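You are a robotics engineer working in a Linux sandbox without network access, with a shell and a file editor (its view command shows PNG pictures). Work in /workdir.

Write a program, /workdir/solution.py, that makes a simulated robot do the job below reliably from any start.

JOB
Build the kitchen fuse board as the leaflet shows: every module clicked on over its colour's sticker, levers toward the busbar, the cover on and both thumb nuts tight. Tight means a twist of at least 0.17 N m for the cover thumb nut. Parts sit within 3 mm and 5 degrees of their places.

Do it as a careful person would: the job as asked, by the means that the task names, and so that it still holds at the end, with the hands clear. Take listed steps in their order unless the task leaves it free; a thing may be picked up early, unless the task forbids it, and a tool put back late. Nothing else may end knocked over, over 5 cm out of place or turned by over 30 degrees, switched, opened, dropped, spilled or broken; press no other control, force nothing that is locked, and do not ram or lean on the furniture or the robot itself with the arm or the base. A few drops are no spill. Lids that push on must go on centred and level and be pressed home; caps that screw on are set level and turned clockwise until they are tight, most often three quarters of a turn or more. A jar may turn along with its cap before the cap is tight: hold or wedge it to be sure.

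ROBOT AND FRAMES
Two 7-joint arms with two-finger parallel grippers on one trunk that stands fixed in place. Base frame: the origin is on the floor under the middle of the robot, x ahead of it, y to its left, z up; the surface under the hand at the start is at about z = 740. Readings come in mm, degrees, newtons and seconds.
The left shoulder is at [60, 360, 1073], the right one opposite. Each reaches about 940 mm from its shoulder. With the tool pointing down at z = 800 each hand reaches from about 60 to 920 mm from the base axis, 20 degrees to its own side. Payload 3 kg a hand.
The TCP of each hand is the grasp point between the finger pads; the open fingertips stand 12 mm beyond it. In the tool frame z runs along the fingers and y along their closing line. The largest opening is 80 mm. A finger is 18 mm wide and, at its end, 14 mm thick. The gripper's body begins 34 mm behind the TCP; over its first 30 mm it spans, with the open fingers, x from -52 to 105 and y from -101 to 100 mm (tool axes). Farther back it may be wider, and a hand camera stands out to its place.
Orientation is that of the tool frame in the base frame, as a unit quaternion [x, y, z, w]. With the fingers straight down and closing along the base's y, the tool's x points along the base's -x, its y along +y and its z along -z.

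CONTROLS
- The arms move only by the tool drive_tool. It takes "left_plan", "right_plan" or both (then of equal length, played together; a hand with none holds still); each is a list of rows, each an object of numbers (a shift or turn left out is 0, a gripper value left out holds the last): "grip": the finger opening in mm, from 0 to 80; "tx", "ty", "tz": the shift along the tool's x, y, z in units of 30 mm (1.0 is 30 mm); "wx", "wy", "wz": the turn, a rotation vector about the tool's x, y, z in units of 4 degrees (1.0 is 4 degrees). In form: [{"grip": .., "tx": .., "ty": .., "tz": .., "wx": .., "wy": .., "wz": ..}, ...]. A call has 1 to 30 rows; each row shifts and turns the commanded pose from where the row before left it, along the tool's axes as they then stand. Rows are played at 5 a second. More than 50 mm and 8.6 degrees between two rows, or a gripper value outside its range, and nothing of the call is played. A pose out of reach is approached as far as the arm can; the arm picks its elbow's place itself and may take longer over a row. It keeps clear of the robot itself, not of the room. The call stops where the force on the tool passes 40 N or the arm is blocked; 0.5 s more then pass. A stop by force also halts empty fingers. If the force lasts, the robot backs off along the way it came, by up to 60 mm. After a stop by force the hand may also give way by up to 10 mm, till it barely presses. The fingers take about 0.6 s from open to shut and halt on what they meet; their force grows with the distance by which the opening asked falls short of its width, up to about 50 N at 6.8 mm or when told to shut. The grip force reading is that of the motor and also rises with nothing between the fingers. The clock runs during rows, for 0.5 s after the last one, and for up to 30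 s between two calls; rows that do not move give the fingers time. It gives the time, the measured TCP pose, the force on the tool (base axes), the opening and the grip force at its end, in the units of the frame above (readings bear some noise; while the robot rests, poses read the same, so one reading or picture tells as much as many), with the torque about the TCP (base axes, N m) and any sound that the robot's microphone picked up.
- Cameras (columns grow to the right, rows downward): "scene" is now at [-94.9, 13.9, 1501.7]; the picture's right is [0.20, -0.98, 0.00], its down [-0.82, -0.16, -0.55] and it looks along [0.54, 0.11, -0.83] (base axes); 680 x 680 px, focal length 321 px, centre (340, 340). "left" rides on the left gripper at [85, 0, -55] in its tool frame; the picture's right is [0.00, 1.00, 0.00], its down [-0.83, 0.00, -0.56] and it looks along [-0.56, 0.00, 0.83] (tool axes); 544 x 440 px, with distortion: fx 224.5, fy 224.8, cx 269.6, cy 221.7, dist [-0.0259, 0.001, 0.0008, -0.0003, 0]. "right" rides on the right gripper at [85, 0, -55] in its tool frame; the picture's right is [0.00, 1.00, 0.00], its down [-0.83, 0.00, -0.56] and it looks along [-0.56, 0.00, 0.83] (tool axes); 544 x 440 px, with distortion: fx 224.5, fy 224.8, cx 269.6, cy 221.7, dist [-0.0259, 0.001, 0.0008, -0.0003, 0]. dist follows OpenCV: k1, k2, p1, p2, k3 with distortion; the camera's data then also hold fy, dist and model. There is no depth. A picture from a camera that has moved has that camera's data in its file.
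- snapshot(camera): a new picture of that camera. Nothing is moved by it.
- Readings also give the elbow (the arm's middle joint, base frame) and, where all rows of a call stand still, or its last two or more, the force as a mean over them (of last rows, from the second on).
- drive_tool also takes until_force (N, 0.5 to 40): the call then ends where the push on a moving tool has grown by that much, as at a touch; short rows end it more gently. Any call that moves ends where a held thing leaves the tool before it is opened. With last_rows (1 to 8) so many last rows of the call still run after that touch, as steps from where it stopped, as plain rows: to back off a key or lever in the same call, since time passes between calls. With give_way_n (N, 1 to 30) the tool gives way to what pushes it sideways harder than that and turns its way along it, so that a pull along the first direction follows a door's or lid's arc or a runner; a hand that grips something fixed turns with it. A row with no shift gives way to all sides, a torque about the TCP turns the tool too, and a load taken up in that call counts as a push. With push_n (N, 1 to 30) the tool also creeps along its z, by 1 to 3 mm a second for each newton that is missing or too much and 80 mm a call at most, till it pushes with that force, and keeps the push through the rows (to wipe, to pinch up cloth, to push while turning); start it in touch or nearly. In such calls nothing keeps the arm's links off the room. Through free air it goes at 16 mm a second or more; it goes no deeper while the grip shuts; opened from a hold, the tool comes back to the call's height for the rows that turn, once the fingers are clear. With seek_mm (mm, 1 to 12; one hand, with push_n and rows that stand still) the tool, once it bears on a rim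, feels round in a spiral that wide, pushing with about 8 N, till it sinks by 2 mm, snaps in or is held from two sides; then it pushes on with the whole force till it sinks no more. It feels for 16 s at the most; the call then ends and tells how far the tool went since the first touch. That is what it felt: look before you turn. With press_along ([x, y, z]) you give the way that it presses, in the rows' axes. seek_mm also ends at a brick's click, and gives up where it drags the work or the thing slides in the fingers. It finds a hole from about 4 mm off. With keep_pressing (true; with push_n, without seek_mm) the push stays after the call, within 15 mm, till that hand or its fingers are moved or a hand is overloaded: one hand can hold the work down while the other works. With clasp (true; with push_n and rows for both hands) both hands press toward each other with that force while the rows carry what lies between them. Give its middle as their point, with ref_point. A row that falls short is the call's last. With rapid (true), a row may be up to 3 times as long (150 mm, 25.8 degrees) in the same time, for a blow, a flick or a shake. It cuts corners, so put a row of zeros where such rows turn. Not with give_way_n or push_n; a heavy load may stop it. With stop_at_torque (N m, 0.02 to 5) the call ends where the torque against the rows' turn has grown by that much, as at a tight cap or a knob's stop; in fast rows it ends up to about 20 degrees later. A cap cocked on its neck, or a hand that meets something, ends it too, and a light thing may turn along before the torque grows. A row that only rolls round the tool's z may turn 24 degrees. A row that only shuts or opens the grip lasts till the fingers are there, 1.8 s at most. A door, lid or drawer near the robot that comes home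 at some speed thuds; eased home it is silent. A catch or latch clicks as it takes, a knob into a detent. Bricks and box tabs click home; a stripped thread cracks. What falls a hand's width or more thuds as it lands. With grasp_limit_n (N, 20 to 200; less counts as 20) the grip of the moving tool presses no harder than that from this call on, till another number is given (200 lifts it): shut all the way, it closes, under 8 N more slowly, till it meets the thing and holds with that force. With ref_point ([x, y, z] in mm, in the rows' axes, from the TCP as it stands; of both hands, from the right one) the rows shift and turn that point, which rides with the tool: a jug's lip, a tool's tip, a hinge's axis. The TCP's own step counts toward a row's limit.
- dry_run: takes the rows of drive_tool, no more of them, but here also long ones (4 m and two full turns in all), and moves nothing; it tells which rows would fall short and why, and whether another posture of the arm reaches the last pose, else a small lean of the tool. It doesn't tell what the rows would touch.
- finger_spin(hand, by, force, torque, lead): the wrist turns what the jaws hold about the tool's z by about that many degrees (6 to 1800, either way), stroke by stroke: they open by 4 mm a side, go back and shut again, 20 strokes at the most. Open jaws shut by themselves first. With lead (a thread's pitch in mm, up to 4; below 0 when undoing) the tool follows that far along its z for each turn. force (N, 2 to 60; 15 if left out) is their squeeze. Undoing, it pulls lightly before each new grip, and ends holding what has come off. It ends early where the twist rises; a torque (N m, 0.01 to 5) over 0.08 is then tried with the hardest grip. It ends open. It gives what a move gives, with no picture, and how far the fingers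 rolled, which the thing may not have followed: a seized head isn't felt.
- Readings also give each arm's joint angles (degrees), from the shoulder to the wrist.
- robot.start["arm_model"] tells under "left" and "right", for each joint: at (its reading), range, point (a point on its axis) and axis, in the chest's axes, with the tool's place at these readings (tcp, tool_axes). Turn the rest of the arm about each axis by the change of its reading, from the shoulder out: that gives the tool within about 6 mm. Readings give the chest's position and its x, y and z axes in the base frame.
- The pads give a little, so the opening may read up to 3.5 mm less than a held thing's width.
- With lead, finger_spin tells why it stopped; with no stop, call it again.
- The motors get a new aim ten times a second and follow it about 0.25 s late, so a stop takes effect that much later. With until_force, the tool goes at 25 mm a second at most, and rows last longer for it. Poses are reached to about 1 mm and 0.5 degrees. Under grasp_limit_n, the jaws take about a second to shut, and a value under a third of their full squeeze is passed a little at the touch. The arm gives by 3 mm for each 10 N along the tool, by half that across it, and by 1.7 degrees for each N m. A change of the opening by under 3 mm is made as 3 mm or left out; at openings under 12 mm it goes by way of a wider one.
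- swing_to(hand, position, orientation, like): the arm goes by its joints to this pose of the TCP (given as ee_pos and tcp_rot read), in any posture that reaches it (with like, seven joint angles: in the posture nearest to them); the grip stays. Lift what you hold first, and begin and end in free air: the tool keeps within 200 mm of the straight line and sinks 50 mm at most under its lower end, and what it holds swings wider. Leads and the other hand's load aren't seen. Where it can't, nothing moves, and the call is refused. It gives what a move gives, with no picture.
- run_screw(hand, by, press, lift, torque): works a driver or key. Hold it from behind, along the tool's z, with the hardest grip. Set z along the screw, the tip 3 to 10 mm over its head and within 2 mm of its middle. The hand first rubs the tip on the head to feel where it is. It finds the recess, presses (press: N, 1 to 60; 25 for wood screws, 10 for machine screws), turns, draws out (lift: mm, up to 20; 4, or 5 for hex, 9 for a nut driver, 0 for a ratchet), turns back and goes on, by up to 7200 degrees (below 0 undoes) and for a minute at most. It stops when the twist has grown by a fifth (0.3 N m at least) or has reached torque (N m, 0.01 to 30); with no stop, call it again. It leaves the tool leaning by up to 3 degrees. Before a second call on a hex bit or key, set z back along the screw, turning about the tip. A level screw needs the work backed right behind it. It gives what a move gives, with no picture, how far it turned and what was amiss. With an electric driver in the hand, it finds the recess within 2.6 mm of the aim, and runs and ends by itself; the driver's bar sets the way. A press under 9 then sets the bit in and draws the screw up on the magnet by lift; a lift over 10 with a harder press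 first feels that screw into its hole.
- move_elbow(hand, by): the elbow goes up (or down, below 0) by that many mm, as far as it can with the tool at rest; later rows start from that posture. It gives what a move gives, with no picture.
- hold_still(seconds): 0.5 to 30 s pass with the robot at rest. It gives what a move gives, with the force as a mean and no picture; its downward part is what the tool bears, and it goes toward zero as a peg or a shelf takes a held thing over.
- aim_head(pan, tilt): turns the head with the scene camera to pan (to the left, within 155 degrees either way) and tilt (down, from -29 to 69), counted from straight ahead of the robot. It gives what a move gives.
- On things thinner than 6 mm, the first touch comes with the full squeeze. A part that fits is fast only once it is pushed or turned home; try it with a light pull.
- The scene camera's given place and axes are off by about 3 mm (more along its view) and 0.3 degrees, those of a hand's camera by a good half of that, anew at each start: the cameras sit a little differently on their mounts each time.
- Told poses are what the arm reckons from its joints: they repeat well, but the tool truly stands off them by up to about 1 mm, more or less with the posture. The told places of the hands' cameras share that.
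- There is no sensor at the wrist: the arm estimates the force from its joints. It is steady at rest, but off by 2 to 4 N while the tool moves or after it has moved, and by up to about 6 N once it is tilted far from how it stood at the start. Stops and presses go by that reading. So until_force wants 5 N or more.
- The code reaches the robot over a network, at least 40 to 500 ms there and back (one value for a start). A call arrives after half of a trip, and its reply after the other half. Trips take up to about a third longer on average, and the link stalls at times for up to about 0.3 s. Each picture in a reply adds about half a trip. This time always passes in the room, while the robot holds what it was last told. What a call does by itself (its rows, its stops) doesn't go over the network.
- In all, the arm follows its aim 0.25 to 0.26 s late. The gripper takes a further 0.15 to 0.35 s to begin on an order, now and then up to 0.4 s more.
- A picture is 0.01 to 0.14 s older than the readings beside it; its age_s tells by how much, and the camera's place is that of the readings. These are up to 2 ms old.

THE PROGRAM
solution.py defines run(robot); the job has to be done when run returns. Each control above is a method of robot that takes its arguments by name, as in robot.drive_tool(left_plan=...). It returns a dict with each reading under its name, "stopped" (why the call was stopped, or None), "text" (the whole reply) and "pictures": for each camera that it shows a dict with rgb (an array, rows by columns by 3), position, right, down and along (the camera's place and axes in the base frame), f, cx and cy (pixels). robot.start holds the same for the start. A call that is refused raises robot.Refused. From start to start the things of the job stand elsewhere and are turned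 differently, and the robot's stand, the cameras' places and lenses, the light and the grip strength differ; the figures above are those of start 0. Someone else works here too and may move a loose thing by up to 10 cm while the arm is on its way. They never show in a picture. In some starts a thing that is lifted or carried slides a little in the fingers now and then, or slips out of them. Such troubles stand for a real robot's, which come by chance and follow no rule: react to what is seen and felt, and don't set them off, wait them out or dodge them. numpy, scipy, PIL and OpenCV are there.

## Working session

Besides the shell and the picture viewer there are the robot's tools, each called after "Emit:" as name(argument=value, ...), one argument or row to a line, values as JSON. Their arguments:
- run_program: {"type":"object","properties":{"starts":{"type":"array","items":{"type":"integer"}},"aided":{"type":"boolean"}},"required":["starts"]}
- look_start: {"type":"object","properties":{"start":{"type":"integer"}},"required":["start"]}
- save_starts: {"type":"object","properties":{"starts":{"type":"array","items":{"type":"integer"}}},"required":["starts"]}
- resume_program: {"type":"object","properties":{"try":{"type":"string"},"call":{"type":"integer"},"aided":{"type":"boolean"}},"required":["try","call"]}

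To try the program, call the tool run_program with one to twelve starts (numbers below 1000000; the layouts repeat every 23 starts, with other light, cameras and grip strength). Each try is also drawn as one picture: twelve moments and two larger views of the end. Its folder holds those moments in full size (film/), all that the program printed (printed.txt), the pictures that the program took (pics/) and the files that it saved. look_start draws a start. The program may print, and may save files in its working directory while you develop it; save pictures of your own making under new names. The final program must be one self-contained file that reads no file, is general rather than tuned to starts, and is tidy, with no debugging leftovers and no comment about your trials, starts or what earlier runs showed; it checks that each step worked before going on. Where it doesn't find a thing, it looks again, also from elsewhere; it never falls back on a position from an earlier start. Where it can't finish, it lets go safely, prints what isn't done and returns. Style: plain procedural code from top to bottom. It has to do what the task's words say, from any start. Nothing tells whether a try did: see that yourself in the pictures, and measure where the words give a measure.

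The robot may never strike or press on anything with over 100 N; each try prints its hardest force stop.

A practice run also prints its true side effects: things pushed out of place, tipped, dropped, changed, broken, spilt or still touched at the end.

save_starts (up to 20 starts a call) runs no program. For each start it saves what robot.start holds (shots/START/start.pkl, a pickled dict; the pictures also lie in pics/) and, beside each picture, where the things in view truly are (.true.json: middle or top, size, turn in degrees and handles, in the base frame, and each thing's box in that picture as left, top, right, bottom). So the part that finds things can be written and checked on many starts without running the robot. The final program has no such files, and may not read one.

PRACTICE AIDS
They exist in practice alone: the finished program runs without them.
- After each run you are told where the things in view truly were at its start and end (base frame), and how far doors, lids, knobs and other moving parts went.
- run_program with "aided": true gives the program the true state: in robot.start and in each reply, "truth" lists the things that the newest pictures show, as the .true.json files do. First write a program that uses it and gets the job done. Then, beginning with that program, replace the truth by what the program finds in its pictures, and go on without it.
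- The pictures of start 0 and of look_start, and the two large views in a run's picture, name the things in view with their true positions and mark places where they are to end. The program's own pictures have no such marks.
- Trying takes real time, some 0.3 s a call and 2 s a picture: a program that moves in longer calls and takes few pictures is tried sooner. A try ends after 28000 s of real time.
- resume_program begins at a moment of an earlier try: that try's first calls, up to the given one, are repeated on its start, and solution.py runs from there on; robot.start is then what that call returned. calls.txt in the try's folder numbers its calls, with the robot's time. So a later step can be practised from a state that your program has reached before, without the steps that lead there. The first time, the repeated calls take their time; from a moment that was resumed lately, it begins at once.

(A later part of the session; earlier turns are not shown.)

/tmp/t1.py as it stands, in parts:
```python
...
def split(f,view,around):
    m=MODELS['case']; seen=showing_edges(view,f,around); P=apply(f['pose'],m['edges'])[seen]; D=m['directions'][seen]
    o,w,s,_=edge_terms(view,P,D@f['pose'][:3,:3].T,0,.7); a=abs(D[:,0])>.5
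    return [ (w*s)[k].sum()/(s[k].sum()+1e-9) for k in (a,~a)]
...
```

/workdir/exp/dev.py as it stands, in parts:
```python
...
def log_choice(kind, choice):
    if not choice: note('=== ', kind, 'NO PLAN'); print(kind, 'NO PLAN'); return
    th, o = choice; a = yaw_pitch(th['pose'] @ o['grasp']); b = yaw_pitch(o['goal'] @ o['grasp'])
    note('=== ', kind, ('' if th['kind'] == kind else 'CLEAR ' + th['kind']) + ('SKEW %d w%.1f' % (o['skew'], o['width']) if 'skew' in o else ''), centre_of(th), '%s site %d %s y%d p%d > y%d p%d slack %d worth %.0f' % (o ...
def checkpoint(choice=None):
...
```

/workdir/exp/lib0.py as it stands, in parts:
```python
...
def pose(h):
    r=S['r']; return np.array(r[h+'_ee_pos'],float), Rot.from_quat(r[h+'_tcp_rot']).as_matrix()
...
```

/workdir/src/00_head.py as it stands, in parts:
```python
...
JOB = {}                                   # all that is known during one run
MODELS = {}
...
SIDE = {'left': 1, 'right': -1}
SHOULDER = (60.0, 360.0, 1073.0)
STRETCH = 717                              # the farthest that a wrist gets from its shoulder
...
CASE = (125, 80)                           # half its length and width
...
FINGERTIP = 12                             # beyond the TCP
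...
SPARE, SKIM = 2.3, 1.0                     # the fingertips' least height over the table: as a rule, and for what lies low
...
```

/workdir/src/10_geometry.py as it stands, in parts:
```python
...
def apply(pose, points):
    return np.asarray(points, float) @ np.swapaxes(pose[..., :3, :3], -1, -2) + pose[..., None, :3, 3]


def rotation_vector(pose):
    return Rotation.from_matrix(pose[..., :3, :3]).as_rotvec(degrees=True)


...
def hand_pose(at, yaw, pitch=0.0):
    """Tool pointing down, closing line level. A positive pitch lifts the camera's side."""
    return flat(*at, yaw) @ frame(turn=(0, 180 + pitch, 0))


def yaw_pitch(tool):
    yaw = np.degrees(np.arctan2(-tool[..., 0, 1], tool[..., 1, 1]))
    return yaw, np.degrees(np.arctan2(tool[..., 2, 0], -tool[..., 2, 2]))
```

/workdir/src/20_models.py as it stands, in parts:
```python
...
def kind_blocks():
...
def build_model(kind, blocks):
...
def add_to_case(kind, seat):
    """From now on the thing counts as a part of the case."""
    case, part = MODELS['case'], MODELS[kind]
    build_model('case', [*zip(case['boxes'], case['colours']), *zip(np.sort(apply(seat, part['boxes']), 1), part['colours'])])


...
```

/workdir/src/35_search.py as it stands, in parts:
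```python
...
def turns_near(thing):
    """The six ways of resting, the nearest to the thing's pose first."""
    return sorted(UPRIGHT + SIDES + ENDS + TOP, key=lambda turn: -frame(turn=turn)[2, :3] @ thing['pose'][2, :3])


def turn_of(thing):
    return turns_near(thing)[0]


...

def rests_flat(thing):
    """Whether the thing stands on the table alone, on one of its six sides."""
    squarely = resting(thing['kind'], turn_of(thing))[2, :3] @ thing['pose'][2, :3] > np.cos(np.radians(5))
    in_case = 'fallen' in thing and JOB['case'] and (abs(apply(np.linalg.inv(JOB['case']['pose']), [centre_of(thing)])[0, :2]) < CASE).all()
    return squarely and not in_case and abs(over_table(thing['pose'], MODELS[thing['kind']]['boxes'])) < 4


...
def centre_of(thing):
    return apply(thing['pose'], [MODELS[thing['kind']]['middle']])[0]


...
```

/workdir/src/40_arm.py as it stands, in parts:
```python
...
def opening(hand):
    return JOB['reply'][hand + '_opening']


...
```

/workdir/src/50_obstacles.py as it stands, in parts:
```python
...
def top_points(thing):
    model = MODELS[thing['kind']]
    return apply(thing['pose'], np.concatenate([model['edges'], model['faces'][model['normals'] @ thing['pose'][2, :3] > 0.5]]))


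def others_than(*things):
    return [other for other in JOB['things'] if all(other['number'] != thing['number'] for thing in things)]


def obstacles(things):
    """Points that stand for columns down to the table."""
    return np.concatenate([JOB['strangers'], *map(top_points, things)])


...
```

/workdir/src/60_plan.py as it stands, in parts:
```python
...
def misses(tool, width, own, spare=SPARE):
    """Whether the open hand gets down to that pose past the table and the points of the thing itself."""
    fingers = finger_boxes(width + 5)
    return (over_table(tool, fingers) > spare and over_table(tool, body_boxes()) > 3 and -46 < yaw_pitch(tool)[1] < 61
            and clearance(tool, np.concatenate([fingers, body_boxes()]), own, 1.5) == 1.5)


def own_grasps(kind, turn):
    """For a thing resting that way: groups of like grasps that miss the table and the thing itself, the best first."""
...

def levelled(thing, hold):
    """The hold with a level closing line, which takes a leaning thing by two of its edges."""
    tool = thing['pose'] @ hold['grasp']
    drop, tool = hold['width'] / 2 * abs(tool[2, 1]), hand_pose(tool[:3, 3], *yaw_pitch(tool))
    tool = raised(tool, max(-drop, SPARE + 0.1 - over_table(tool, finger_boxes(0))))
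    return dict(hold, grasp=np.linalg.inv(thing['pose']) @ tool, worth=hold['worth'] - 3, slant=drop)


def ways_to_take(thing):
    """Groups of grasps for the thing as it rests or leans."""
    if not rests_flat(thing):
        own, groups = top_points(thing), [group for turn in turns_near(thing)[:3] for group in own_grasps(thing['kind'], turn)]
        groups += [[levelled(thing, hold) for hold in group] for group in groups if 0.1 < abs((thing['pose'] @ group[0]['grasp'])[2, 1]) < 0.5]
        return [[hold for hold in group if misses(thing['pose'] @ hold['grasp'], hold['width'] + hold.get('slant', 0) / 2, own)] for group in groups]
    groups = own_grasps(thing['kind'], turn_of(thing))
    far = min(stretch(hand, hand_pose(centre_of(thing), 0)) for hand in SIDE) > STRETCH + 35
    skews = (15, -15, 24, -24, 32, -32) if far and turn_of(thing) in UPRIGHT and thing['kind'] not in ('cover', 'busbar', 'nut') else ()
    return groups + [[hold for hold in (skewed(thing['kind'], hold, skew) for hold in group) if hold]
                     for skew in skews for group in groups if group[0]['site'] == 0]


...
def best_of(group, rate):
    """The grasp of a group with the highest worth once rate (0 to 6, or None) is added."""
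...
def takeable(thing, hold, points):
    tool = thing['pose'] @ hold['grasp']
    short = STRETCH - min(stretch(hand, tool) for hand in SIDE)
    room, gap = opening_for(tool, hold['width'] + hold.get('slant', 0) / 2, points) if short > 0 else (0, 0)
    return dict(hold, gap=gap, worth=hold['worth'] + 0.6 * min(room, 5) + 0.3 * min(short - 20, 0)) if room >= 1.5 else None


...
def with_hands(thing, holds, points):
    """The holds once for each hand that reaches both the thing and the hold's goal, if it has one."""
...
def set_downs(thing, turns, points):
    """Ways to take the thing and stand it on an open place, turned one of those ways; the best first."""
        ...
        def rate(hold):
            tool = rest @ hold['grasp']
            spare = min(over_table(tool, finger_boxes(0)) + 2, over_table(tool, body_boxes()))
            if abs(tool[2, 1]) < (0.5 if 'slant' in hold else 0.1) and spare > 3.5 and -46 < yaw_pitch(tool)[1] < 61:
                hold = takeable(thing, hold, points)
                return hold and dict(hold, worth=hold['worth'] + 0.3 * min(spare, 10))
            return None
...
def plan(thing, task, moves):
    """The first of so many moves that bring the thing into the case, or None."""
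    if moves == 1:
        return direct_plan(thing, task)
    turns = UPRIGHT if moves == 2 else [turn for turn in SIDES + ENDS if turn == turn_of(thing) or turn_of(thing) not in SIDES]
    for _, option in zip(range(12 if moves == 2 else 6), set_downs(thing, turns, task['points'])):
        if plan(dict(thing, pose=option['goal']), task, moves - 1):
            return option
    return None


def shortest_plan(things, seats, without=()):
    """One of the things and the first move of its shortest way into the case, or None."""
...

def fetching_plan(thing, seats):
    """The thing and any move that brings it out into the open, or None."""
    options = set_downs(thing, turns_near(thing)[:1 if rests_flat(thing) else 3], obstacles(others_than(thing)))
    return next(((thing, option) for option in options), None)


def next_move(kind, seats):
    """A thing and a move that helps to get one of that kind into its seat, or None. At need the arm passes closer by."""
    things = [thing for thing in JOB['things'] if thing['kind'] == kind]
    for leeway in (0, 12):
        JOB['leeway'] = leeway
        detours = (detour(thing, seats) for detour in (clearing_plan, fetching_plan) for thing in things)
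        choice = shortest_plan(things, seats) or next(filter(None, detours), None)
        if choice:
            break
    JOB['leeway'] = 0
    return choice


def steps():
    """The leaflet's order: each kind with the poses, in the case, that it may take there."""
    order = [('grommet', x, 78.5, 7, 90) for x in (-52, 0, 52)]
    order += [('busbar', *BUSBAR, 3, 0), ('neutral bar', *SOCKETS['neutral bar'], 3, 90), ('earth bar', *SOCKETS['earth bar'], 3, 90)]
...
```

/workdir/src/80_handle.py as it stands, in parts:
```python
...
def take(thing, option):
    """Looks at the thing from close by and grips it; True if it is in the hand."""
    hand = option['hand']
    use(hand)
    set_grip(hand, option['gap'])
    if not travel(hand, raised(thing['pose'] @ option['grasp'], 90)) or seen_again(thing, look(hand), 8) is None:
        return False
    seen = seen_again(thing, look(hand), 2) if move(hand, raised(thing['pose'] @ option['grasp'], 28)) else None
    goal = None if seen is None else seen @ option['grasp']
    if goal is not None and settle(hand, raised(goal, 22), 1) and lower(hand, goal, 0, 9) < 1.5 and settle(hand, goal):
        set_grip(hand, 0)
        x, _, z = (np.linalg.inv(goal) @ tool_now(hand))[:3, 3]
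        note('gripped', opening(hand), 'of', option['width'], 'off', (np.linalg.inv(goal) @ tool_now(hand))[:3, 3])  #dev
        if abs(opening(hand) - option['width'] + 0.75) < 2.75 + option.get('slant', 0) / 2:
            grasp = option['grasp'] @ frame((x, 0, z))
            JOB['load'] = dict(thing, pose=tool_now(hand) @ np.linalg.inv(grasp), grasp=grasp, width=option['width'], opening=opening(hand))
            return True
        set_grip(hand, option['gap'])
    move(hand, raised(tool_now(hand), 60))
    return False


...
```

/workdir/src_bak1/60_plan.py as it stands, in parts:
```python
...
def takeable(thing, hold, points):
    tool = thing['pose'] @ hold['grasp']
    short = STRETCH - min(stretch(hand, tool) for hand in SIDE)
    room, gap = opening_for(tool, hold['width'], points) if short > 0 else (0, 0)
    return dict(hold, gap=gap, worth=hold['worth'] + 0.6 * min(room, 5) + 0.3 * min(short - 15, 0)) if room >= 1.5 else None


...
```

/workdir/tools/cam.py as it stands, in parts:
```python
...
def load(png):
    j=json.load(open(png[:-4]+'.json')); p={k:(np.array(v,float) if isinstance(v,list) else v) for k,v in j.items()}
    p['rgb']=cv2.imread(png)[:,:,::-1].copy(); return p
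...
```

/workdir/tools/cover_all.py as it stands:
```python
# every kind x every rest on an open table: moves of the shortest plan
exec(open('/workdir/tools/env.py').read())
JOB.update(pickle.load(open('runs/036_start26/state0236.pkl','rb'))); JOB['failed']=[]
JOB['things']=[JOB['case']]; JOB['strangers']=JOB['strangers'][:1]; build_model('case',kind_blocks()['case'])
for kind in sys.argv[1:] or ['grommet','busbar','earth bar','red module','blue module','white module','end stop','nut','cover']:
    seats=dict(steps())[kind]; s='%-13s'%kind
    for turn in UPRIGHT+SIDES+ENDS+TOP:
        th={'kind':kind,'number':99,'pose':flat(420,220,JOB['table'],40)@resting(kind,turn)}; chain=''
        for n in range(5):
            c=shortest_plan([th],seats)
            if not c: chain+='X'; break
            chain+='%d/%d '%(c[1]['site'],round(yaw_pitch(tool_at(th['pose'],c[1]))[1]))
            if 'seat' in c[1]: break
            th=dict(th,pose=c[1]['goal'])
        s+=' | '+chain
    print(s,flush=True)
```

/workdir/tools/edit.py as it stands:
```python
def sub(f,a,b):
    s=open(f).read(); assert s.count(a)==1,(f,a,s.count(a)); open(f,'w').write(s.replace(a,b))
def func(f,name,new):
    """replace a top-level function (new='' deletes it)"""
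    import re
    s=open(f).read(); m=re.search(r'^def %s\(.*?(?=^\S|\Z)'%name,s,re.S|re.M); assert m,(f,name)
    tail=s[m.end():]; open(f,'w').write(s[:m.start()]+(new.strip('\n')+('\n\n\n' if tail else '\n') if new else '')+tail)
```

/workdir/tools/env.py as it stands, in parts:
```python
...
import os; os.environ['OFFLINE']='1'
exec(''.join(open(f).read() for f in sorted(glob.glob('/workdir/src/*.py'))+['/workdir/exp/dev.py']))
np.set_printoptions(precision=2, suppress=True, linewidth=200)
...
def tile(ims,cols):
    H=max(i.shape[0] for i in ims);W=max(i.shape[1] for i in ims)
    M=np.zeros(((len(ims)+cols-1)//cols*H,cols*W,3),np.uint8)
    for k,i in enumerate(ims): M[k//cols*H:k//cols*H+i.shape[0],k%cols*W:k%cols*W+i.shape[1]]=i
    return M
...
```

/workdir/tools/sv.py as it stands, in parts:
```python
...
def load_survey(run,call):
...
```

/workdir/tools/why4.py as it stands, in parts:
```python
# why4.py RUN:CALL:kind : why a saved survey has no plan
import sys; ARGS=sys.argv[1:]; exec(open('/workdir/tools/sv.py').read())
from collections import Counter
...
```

```bash
cd /workdir; export OMP_NUM_THREADS=1; cat tools/slips.py | head -20; python tools/slips.py '0[23][0-9]*' | tail -25 | cut -c1-200; timeout 500 python tools/cover_all.py nut busbar grommet
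```

```text
import glob,re,sys,numpy as np
pat=sys.argv[1:] or ['0[2-9]*']
for f in sorted(sum((glob.glob('/workdir/runs/%s/log.txt'%p) for p in pat),[])):
    d=f[:-8]
    try: T={int(l.split()[0]):l for l in open(d+'/trace.txt')}
    except Exception: continue
    L=open(f).read().split('\n'); g=None; kind=''
    pos=lambda c:np.array(re.search(r'\[([^\]]*)\]',T[c]).group(1).split(),float)
    for l in L:
        m=re.match(r'\[(\d+) (\d+)s\]',l)
        if not m: continue
        c=int(m.group(1))
        if '===' in l: kind=' '.join(l.split('===')[1].split('[')[0].split()); seat='SEAT' in l
        if 'gripped' in l: g=c; tg=int(m.group(2))
        if 'left the tool' in l and g and c in T and g in T:
            a,b=pos(g),pos(c); print(d[-11:],c,'+%d calls +%ds'%(c-g,int(m.group(2))-tg),kind[:14],'S' if seat else '-','from',a.round().astype(int),'at',b.round().astype(int),'moved %d'%np.linalg.norm(b-a),'OVER' if abs(b[0])<140 and abs(b[1])<95 else ''); g=None
035_start62 693 +1 calls +1s dark module - from [-189  147   61] at [-189  147  179] moved 118 
035_start63 523 +2 calls +4s yellow module - from [-134  296   30] at [ 10 180  96] moved 195 
035_start63 586 +4 calls +14s yellow module - from [-25 225  30] at [196 178 122] moved 244 
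035_start63 651 +2 calls +3s yellow module S from [226 179  65] at [157 108 126] moved 115 
035_start65 492 +1 calls +1s dark module S from [-188  179   65] at [-188  179  155] moved 89 
035_start65 731 +2 calls +3s orange module S from [-161  -26   65] at [-133  -13  164] moved 104 OVER
035_start67 244 +2 calls +7s neutral bar - from [220 -86  20] at [ 308 -130  111] moved 134 
035_start67 628 +2 calls +3s dark module S from [-206   27   66] at [-178   19  166] moved 104 
035_start71 262 +1 calls +2s neutral bar - from [ -82 -290   18] at [ -82 -290   78] moved 60 
035_start71 377 +2 calls +4s neutral bar S from [ 273 -235   23] at [123 -99 121] moved 224 
036_start25 292 +2 calls +3s neutral bar - from [180  64  17] at [139  36  78] moved 78 OVER
036_start26 191 +2 calls +2s busbar S from [ 311 -176   26] at [ 311 -176   56] moved 30 
036_start26 801 +1 calls +1s yellow module S from [ -95 -244   65] at [ -95 -244   95] moved 30 
036_start32 222 +2 calls +3s busbar S from [ 190 -178   24] at [ 152 -160   76] moved 65 
036_start33 488 +1 calls +1s yellow module - from [202 317  36] at [202 317 126] moved 89 
036_start35 728 +2 calls +5s white module S from [  69 -213   65] at [ 72 -74 167] moved 172 OVER
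037_start26 512 +1 calls +2s earth bar - from [311 230  15] at [311 230 106] moved 90 
037_start26 754 +1 calls +1s yellow module - from [233  81  37] at [233  82  67] moved 29 
038_start36 577 +1 calls +2s busbar - from [ 226 -122   17] at [ 226 -122   77] moved 59 
038_start36 1307 +1 calls +2s red module - from [ 40 -23  52] at [ 40 -23 113] moved 60 OVER
038_start38 335 +14 calls +19s busbar S from [-33 206  25] at [  9 -49  44] moved 258 OVER
038_start38 923 +2 calls +4s earth bar S from [ 12 220  24] at [-11 128  79] moved 109 
038_start38 1607 +2 calls +3s white module C - from [-197  -47   27] at [-197  -47  117] moved 90 
038_start41 1523 +2 calls +4s end stop S from [-262 -110   34] at [-230  -76   83] moved 67 
038_start42 4469 +5 calls +9s cover - from [-132   65   66] at [ 294 -134   36] moved 472 
nut           | 0/0  | X | X | 0/55 0/0  | X | X
busbar        | 0/0  | 0/55 0/0  | 0/55 0/0  | 1/-30 0/-35 0/0  | 1/-30 0/-35 0/0  | 0/-30 0/55 0/0 
grommet       | 0/0  | 1/55 0/0  | 1/55 0/0  | 0/55 0/0  | 0/-35 0/0  | 0/55 0/-35 0/0 
```

```bash
cd /workdir; cat tools/tf4.py tools/tf5.py tools/tplan.py | cut -c1-260; cp -r src src_bak6
```

```text
# tf4.py PART [names]: plans for the fallen things
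exec(open('/workdir/tools/tf3.py').read())
for i,f in enumerate([f for f in FILES if not sys.argv[2:] or any(a in f.replace('/drop','_') for a in sys.argv[2:])]):
    if sys.argv[1]!='x' and i%2!=int(sys.argv[1]): continue
    D=setup(f)
    if not D: continue
    th=dict(D['thing'],number=99,fallen=True); kind=th['kind']; JOB['failed']=[]
    JOB['things']=[t for t in JOB['things'] if t['kind']!=kind and (t['number']<100 or os.environ.get('PILE'))]+[th]; t0=time.time()
    c=next_move(kind,dict(steps())[kind]); loc=apply(np.linalg.inv(JOB['case']['pose']),[centre_of(th)])[0]
    o=c and c[1]
    print(D['name'],kind[:7],loc.round().astype(int),th['pose'][2,:3].round(1),'%.0fs'%(time.time()-t0),'NO PLAN' if not c else ('CLEAR ' if c[0]['kind']!=kind else '')+'%s s%d p%d>%s'%(o['hand'][0],o['site'],yaw_pitch(tool_at(c[0]['pose'],o))[1],'SEAT' if 'se
# tf5.py names: picture + reasons
exec(open('/workdir/tools/tf3.py').read())
ims=[]
for f in [f for f in FILES if any(a in f.replace('/drop','_') for a in sys.argv[1:])]:
    D=setup(f); th=dict(D['thing'],number=99,fallen=True); kind=th['kind']; JOB['failed']=[]
    JOB['things']=[t for t in JOB['things'] if t['kind']!=kind and (t['number']<100)]+[th]
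    for v in D['views'][::2]:
        im,P=crop(v,centre_of(th),300,200); E_=apply(th['pose'],MODELS[kind]['edges']); 
        for q in P(E_[in_sight(v,E_,JOB['things'])]): cv2.circle(im,(int(q[0]),int(q[1])),1,(255,0,0),-1)
        ims.append(im)
    pts=obstacles(others_than(th)); print(D['name'],kind,apply(np.linalg.inv(JOB['case']['pose']),[centre_of(th)])[0],(np.linalg.inv(JOB['case']['pose'])@th['pose'])[:3,:3].round(2).tolist())
    for g in ways_to_take(th):
        if not g: continue
        T=[th['pose']@h['grasp'] for h in g]
        print('  site',g[0]['site'],'slant' in g[0],np.round(yaw_pitch(T[0])),len(g),'body',max(clearance(t,body_boxes(),pts) for t in T),'fing',max(clearance(t,finger_boxes(g[0]['width']+6),pts) for t in T),'take',bool(best_of(g,lambda h:takeable(th,h,pts))))
save('view/a.png',tile(ims,4))
exec(open('/workdir/tools/env.py').read())
for f in sys.argv[2:]:
    scene_of(f); T0=time.time(); s=f.split('start')[1]; total=0; low=[]
    build_model('case',kind_blocks()['case'])
    for kind,seats in steps():
        out=[]; t0=time.time()
        for k in range(8):
            c=next_move(kind,seats)
            if not c: out.append('NO PLAN'); th=next((t for t in JOB['things'] if t['kind']==kind),None); break
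            th,o=c; total+=1
            JOB['hand']=o['hand']; a=yaw_pitch(th['pose']@o['grasp']); b=yaw_pitch(o['goal']@o['grasp'])
            out.append(('' if th['kind']==kind else 'CLEAR '+th['kind']+' ')+'%s s%d %s y%d p%d>y%d p%d g%d w%.0f'%(o['hand'][0],o['site'],o['grasp'][:3,3].round(0).astype(int),*np.round(a),*np.round(b),o['gap']-o['width'],o['worth'])+('' if 'seat' in o else '
            th['pose']=o['goal']
            if 'seat' in o: break
        if th: JOB['things']=others_than(th)
        add_to_case(kind,seats[0])
        if sys.argv[1]=='v' or len(out)>3 or 'NO PLAN' in out: print(s,' %-13s %.1fs'%(kind,time.time()-t0),' | '.join(out))
        elif 'CLEAR' in ''.join(out): low.append(kind)
    print(s,'total',round(time.time()-T0),'moves',total,'clearing for',low)
```

```bash
cd /workdir; export OMP_NUM_THREADS=1; cat > /tmp/p.py <<'E'
def pinches_from(thing, tool):
    """With the tool turned so: the places at which both pads meet the thing squarely, be it by its edges, their widths and worths."""
    model = MODELS[thing['kind']]
    points = apply(np.linalg.inv(tool) @ thing['pose'], np.concatenate([model['edges'], model['faces']]))
    low = points.min(0)[::2] - 9
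    cells = tuple(np.int32((points[:, ::2] - low) / 1.5).T)
    sides = np.full((2, *np.max(cells, 1) + 7), -200, np.float32)
    np.maximum.at(sides[0], cells, points[:, 1])
    np.maximum.at(sides[1], cells, -points[:, 1])
    outer, inner = (np.array([cv2.dilate(side, np.ones((size, size), np.uint8)) for side in sides]) for size in (13, 9))
    covered = cv2.blur(np.float32(cv2.morphologyEx(sides[0], cv2.MORPH_CLOSE, np.ones((3, 3), np.uint8)) > -200), (12, 12))
    slope = (outer - inner).sum(0)
    good = np.nonzero((outer.sum(0) < 66) & (inner.sum(0) > 0) & (slope < 1.5) & (covered > 0.08))
    x, z = (np.transpose(good) * 1.5 + low + (0.75, -2.5)).T
    places = np.c_[x, (outer[0] - outer[1])[good] / 2, z]
    return places, outer.sum(0)[good], 10 * np.minimum(1, 2.5 * covered[good]) ** 0.5 - 0.1 * np.linalg.norm(places, axis=1) - 2 * slope[good]


def pinches(thing):
    """Groups of grasps with a level closing line, deep ones and shallow ones, for a thing that lies awkwardly or far off."""
    own, groups = top_points(thing), []
    for yaw in range(0, 360, 10):
        for pitch in (0, 15, -15, 30, -30, 45, -45, 55):
            middle = hand_pose(centre_of(thing), yaw, pitch)
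            places, widths, worths = pinches_from(thing, middle)
            tools = np.tile(middle, (len(places), 1, 1))
            tools[:, :3, 3] = apply(middle, places)
            fit_for_use = np.minimum(*(stretch(hand, tools) for hand in SIDE)) < STRETCH
            order = [k for k in np.argsort(-worths) if fit_for_use[k] and tools[k, 2, 3] > JOB['table'] + FINGERTIP + SPARE]
            groups.append([{'worth': worths[k] - 0.05 * abs(pitch) - 4, 'grasp': np.linalg.inv(thing['pose']) @ tools[k], 'width': widths[k], 'site': 9, 'slant': 0}
                           for k in order[::len(order) // 12 + 1] if misses(tools[k], widths[k], own)])
    return groups
E
python - <<'E'
exec(open('tools/edit.py').read())
func('src/40_arm.py','stretch','''
def stretch(hand, tool):
    """How far from its shoulder the wrist has to be for the tool to have that pose."""
    offset = np.multiply(SHOULDER, (1, SIDE[hand], 1)) - tool[..., :3, 3] + 207 * tool[..., :3, 2]
    along = (offset * tool[..., :3, 2]).sum(-1)
    return np.hypot(along, np.sqrt((offset ** 2).sum(-1) - along ** 2) - 88)
''')
E
cat > tools/tp.py <<'E'
import sys; ARGS=sys.argv[1:]; exec(open('/workdir/tools/sv.py').read()); exec(open('/tmp/p.py').read())
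for a in ARGS:
    if a.count(':')==2:
        run,call,kind=a.split(':'); S=load_survey('038_start'+run if len(run)==2 else run,int(call))
    else:
        JOB.update(pickle.load(open('runs/'+a.replace(':','/state')+'.pkl','rb'))); build_model('case',kind_blocks()['case'])
        for kind, seats in steps()[:len(steps()) - len(JOB['to do'])]: add_to_case(kind, seats[0])
        kind=JOB['to do'][0][0]
    JOB['failed']=[]; T=[t for t in JOB['things'] if t['kind'].startswith(kind)]; th=next((t for t in T if 'fallen' in t),max(T,key=lambda t:centre_of(t)[0])); pts=obstacles(others_than(th))
    t0=time.time(); G=pinches(th); t1=time.time(); H=[h for h in (best_of(g,lambda h:takeable(th,h,pts)) for g in G) if h]; o=with_hands(th,H,pts)
    print(a,centre_of(th).round(),'holds',sum(map(len,G)),'takeable',len(H),'reach',len(o),'%.0fs %.0fs'%(t1-t0,time.time()-t1))
    for x in o[:4]: t=th['pose']@x['grasp']; print('    ',x['hand'],x['grasp'][:3,3].round(1),np.round(yaw_pitch(t)),'closing',x['grasp'][:3,1].round(2),'w%.1f gap%.1f worth %.1f st %.0f'%(x['width'],x['gap'],x['worth'],stretch(x['hand'],t)))
E
python tools/tp.py 36:257:grommet 42:1063:blue 47:271:busbar 038_start36:1787 035_start60:0609 035_start64:0855 036_start30:0949 40:601:dark 40:1460:end 42:4074:end 46:3399:nut 2>&1 | cut -c1-170
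```

```text
36:257:grommet [643. 132. 755.] holds 1990 takeable 4 reach 5 2s 10s
     left [ -3.4 -12.3  11.4] [-90.  -0.] closing [-0.5   0.28  0.82] w28.5 gap42.5 worth 8.1 st 551
     left [ -6.8 -13.2   9.1] [-90. -15.] closing [-0.5   0.28  0.82] w27.6 gap41.6 worth 7.1 st 535
     left [-9.  -8.5  9. ] [-80.  -0.] closing [-0.47  0.44  0.77] w32.0 gap46.0 worth 7.1 st 551
     left [ -4.7 -17.5  11.5] [-90.  15.] closing [-0.5   0.28  0.82] w27.1 gap33.1 worth 6.4 st 575
42:1063:blue [506. -89. 768.] holds 1069 takeable 70 reach 105 2s 5s
     right [10.6 31.1 22.1] [10. -0.] closing [-0.04 -0.57 -0.82] w52.5 gap66.5 worth 8.5 st 411
     right [ 9.  31.7 21.7] [-170.   -0.] closing [0.04 0.57 0.82] w52.5 gap66.5 worth 8.3 st 410
     right [ 9.9 27.6 24. ] [20. -0.] closing [-0.07 -0.42 -0.91] w53.5 gap59.5 worth 8.2 st 414
     left [10.6 31.1 22.1] [10. -0.] closing [-0.04 -0.57 -0.82] w52.5 gap66.5 worth 8.0 st 539
47:271:busbar [522. 153. 762.] holds 536 takeable 49 reach 90 1s 2s
     left [-0.8  0.2 13.6] [-10.  -0.] closing [-0.06  0.45 -0.89] w28.4 gap42.4 worth 10.8 st 431
     left [ 0.8  0.2 13.6] [170.  -0.] closing [ 0.06 -0.45  0.89] w28.4 gap42.4 worth 10.8 st 430
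     right [-0.8  0.2 13.6] [-10.  -0.] closing [-0.06  0.45 -0.89] w28.4 gap42.4 worth 10.3 st 609
     right [ 0.8  0.2 13.6] [170.  -0.] closing [ 0.06 -0.45  0.89] w28.4 gap42.4 worth 10.3 st 608
038_start36:1787 [905. -34. 778.] holds 109 takeable 13 reach 8 1s 0s
     right [ 8.   3.6 66.5] [ 10. -45.] closing [ 0.42 -0.91 -0.  ] w48.0 gap62.0 worth -1.0 st 713
     right [ 7.9  3.6 66.6] [-170.   45.] closing [-0.42  0.91  0.  ] w48.0 gap62.0 worth -1.0 st 713
     right [ 3.4  2.3 67.2] [ 20. -45.] closing [ 0.57 -0.82 -0.  ] w46.7 gap55.7 worth -1.4 st 716
     right [ 3.2  2.2 67.4] [-160.   45.] closing [-0.57  0.82  0.  ] w46.7 gap55.7 worth -1.5 st 716
035_start60:0609 [902. -82. 778.] holds 267 takeable 31 reach 9 1s 0s
     right [ 0.3 17.4 50.4] [ 40. -45.] closing [ 0.98 -0.2  -0.  ] w21.9 gap35.9 worth 5.9 st 696
     right [ 2.  32.5 42.9] [ 30. -45.] closing [ 0.93 -0.37 -0.  ] w25.1 gap39.1 worth 5.1 st 682
     right [ 0.9  0.7 64.6] [  0. -45.] closing [ 0.62 -0.79 -0.  ] w45.9 gap59.9 worth 4.4 st 704
     right [ 5.2  2.8 66.2] [-10. -45.] closing [ 0.47 -0.88 -0.  ] w47.7 gap61.7 worth 3.9 st 704
035_start64:0855 [ 867. -117.  750.] holds 279 takeable 42 reach 32 1s 0s
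     right [-12.2  -3.1  36.2] [160.  30.] closing [-0.    0.05  1.  ] w61.2 gap75.2 worth 9.5 st 695
     right [-13.1   7.   36.2] [-10. -30.] closing [ 0.   -0.23 -0.97] w65.1 gap79.1 worth 8.5 st 695
     right [-12.7   3.8  36.2] [-20. -30.] closing [ 0.   -0.05 -1.  ] w61.1 gap75.1 worth 8.3 st 700
     right [-13.    9.7  35.8] [170.  30.] closing [-0.    0.23  0.97] w64.6 gap78.6 worth 8.3 st 698
036_start30:0949 [ 886. -112.  759.] holds 329 takeable 38 reach 26 0s 0s
     right [-0.3 -0.1 19.2] [170.  45.] closing [-0.41  0.91  0.  ] w47.5 gap61.5 worth 9.0 st 698
     right [ 0.1  0.1 24.6] [170.  55.] closing [-0.41  0.91  0.  ] w47.5 gap61.5 worth 8.4 st 692
     right [ 3.3  0.8 20.2] [160.  55.] closing [-0.24  0.97  0.  ] w48.7 gap62.7 worth 8.4 st 697
     right [ 7.6  1.9 22.4] [160.  45.] closing [-0.24  0.97  0.  ] w48.7 gap62.7 worth 8.3 st 698
40:601:dark [922.  49. 748.] holds 12 takeable 1 reach 0 0s 0s
40:1460:end [950. 134. 745.] holds 0 takeable 0 reach 0 0s 0s
Traceback (most recent call last):
  File "/workdir/tools/tp.py", line 4, in <module>
    run,call,kind=a.split(':'); S=load_survey('038_start'+run if len(run)==2 else run,int(call))
                                  ~~~~~~~~~~~^^^^^^^^^^^^^^^^^^^^^^^^^^^^^^^^^^^^^^^^^^^^^^^^^^^
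  File "<string>", line 4, in load_survey
FileNotFoundError: [Errno 2] No such file or directory: '/workdir/runs/038_start42/survey4074.pkl'
```

```bash
cd /workdir; export OMP_NUM_THREADS=1; python - <<'E'
exec(open('tools/edit.py').read())
P='src/60_plan.py'
func(P,'skewed','''
def pinch_places(thing, tool):
    """For the tool turned so: shifts at which both pads meet the thing squarely, be it by its edges; the widths and worths there."""
    model = MODELS[thing['kind']]
    points = apply(np.linalg.inv(tool) @ thing['pose'], np.concatenate([model['edges'], model['faces']]))
    low = points.min(0)[::2] - 9
    cells = tuple(np.int32((points[:, ::2] - low) / 1.5).T)
    sides = np.full((2, *np.max(cells, 1) + 7), -200, np.float32)
    np.maximum.at(sides[0], cells, points[:, 1])
    np.maximum.at(sides[1], cells, -points[:, 1])
    outer, inner = (np.array([cv2.dilate(side, np.ones((size, size), np.uint8)) for side in sides]) for size in (13, 9))
    covered = cv2.blur(np.float32(cv2.morphologyEx(sides[0], cv2.MORPH_CLOSE, np.ones((3, 3), np.uint8)) > -200), (12, 12))
    widths, slopes = outer.sum(0), (outer - inner).sum(0)
    good = np.nonzero((widths > 5) & (widths < 66) & (slopes < 1.5) & (covered > 0.08))
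    x, z = (np.transpose(good) * 1.5 + low + (0.75, -2.5)).T
    shifts = np.c_[x, (outer[0] - outer[1])[good] / 2, z]
    return shifts, widths[good], 10 * np.minimum(1, 2.5 * covered[good]) ** 0.5 - 0.1 * np.linalg.norm(shifts, axis=1) - 2 * slopes[good]
''')
func(P,'levelled','''
def pinches(thing):
    """Groups of grasps with a level closing line, deep ones and shallow ones, for a thing that lies awkwardly or far off."""
    own, groups = top_points(thing), []
    for yaw in range(0, 360, 10):
        for pitch in (0, 15, -15, 30, -30, 45, -45, 55):
            middle = hand_pose(centre_of(thing), yaw, pitch)
            shifts, widths, worths = pinch_places(thing, middle)
            tools = np.tile(middle, (len(shifts), 1, 1))
            tools[:, :3, 3] = apply(middle, shifts)
            usable = (np.minimum(*(stretch(hand, tools) for hand in SIDE)) < STRETCH) & (tools[:, 2, 3] > JOB['table'] + FINGERTIP)
            order = [k for k in np.argsort(-worths) if usable[k]]
            groups.append([{'worth': worths[k] - 0.05 * abs(pitch) - 4, 'grasp': np.linalg.inv(thing['pose']) @ tools[k], 'width': widths[k],
                            'play': min(8, widths[k] / 3)} for k in order[::len(order) // 12 + 1] if misses(tools[k], widths[k], own)])
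    return groups
''')
func(P,'ways_to_take','''
def ways_to_take(thing):
    """Groups of grasps for the thing as it rests or leans."""
    if rests_flat(thing):
        return own_grasps(thing['kind'], turn_of(thing)) + thing.get('pinches', [])
    own, groups = top_points(thing), [group for turn in turns_near(thing)[:3] for group in own_grasps(thing['kind'], turn)]
    return [[hold for hold in group if misses(thing['pose'] @ hold['grasp'], hold['width'], own)] for group in groups] + thing.get('pinches', [])
''')
sub(P,"hold['width'] + hold.get('slant', 0) / 2, points)","hold['width'], points)")
sub(P,"(0.5 if 'slant' in hold else 0.1)","(0.5 if 'play' in hold else 0.1)")
sub(P,"if plan(dict(thing, pose=option['goal']), task, moves - 1):","if plan({'kind': thing['kind'], 'pose': option['goal']}, task, moves - 1):")
func(P,'fetching_plan','''
def fetching_plan(thing, seats):
    """The thing and any move that brings it out into the open, if need be as it leans; or None."""
    turns = turns_near(thing)[:1] if rests_flat(thing) else turns_near(thing)[:3] + [tuple(rotation_vector(thing['pose']))]
    return next(((thing, option) for option in set_downs(thing, turns, obstacles(others_than(thing)))), None)
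''')
func(P,'next_move','''
def next_move(kind, seats):
    """A thing and a move that helps to get one of that kind into its seat, or None. At need any pinch will do, and the arm passes closer by."""
    things = [thing for thing in JOB['things'] if thing['kind'] == kind]
    things = [thing for thing in things if in_case(thing)] or things
    for need in range(3):
        JOB['leeway'] = 12 * (need == 2)
        if need == 1:
            things = [dict(thing, pinches=pinches(thing)) for thing in things]
        detours = (detour(thing, seats) for detour in (clearing_plan, fetching_plan) for thing in things)
        choice = shortest_plan(things, seats) or next(filter(None, detours), None)
        if choice:
            break
    JOB['leeway'] = 0
    return choice
''')
sub('src/35_search.py','''    in_case = 'fallen' in thing and JOB['case'] and (abs(apply(np.linalg.inv(JOB['case']['pose']), [centre_of(thing)])[0, :2]) < CASE).all()
    return squarely and not in_case and abs(''','''    return squarely and not ('fallen' in thing and in_case(thing)) and abs(''')
sub('src/35_search.py','''def rests_flat(thing):''','''def in_case(thing):
    return bool(JOB['case']) and (abs(apply(np.linalg.inv(JOB['case']['pose']), [centre_of(thing)])[0, :2]) < np.add(CASE, 2)).all()


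def rests_flat(thing):''')
sub('src/80_handle.py',"if abs(opening(hand) - option['width'] + 0.75) < 2.75 + option.get('slant', 0) / 2:","if -3.5 - option.get('play', 0) < opening(hand) - option['width'] < 2 + option.get('play', 0) / 2:")
sub('exp/dev.py',"('SKEW %d w%.1f' % (o['skew'], o['width']) if 'skew' in o else '')","('PINCH w%.1f' % o['width'] if 'play' in o else '')")
sub('exp/dev.py',"o['site'], o['grasp']","o.get('site', 9), o['grasp']")
E
grep -n "thing\['pose'\] = \|thing\['pose'\]= \|\['pose'\] =" src/8*.py src/9*.py | cut -c1-170
```

```text
src/80_handle.py:15:    thing['pose'] = level(fitted) if rests_flat(thing) else fitted['pose']
src/80_handle.py:68:            thing['pose'] = level(held())
src/85_insert.py:136:        miss, thing['pose'] = np.linalg.inv(place) @ fitted['pose'], fitted['pose']
src/85_insert.py:167:        thing['pose'] = JOB['case']['pose'] @ lies
src/85_insert.py:277:            thing['pose'] = JOB['case']['pose'] @ raised(seat, GROMMET + height) @ frame(turn=TOP[0])
```

```bash
cd /workdir && ls && wc -l src/* && cat build.sh && cat src/60_plan.py 2>/dev/null | head -5; ls src
```

```text
__pycache__
build.sh
exp
pics
runs
shots
solution.py
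src
src_bak1
src_bak2
src_bak3
src_bak4
src_bak5
src_bak6
start0
tools
view
    70 src/00_head.py
    39 src/10_geometry.py
   177 src/20_models.py
   167 src/30_vision.py
   308 src/35_search.py
   121 src/37_fallen.py
   192 src/40_arm.py
   122 src/50_obstacles.py
   310 src/60_plan.py
   141 src/70_survey.py
   105 src/80_handle.py
   286 src/85_insert.py
    72 src/90_run.py
  2110 total
#!/bin/bash
# ./build.sh [exp files]   dev build;  RES=runs/x/stateNNNN.pkl ./build.sh ... embeds a state;  ./build.sh final
cd /workdir
if [ "$1" = final ]; then cat src/*.py | python tools/strip.py > solution.py
else cat src/*.py exp/dev.py > solution.py; for f in "$@"; do cat exp/$f.py >> solution.py; done
  if [ -n "$RES" ]; then python -c "import base64,zlib;print('RESUME =',base64.b64encode(zlib.compress(open('$RES','rb').read())))" >> solution.py; fi
fi
python -m py_compile solution.py; python -m pyflakes solution.py 2>/dev/null

# ---------------------------------------------------------------- choosing hands and grasps
# A grasp is the tool's pose in the frame of the thing. A site is a block with the axis across which the fingers close.

def sites(kind):
00_head.py
10_geometry.py
20_models.py
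30_vision.py
35_search.py
37_fallen.py
40_arm.py
50_obstacles.py
60_plan.py
70_survey.py
80_handle.py
85_insert.py
90_run.py
```

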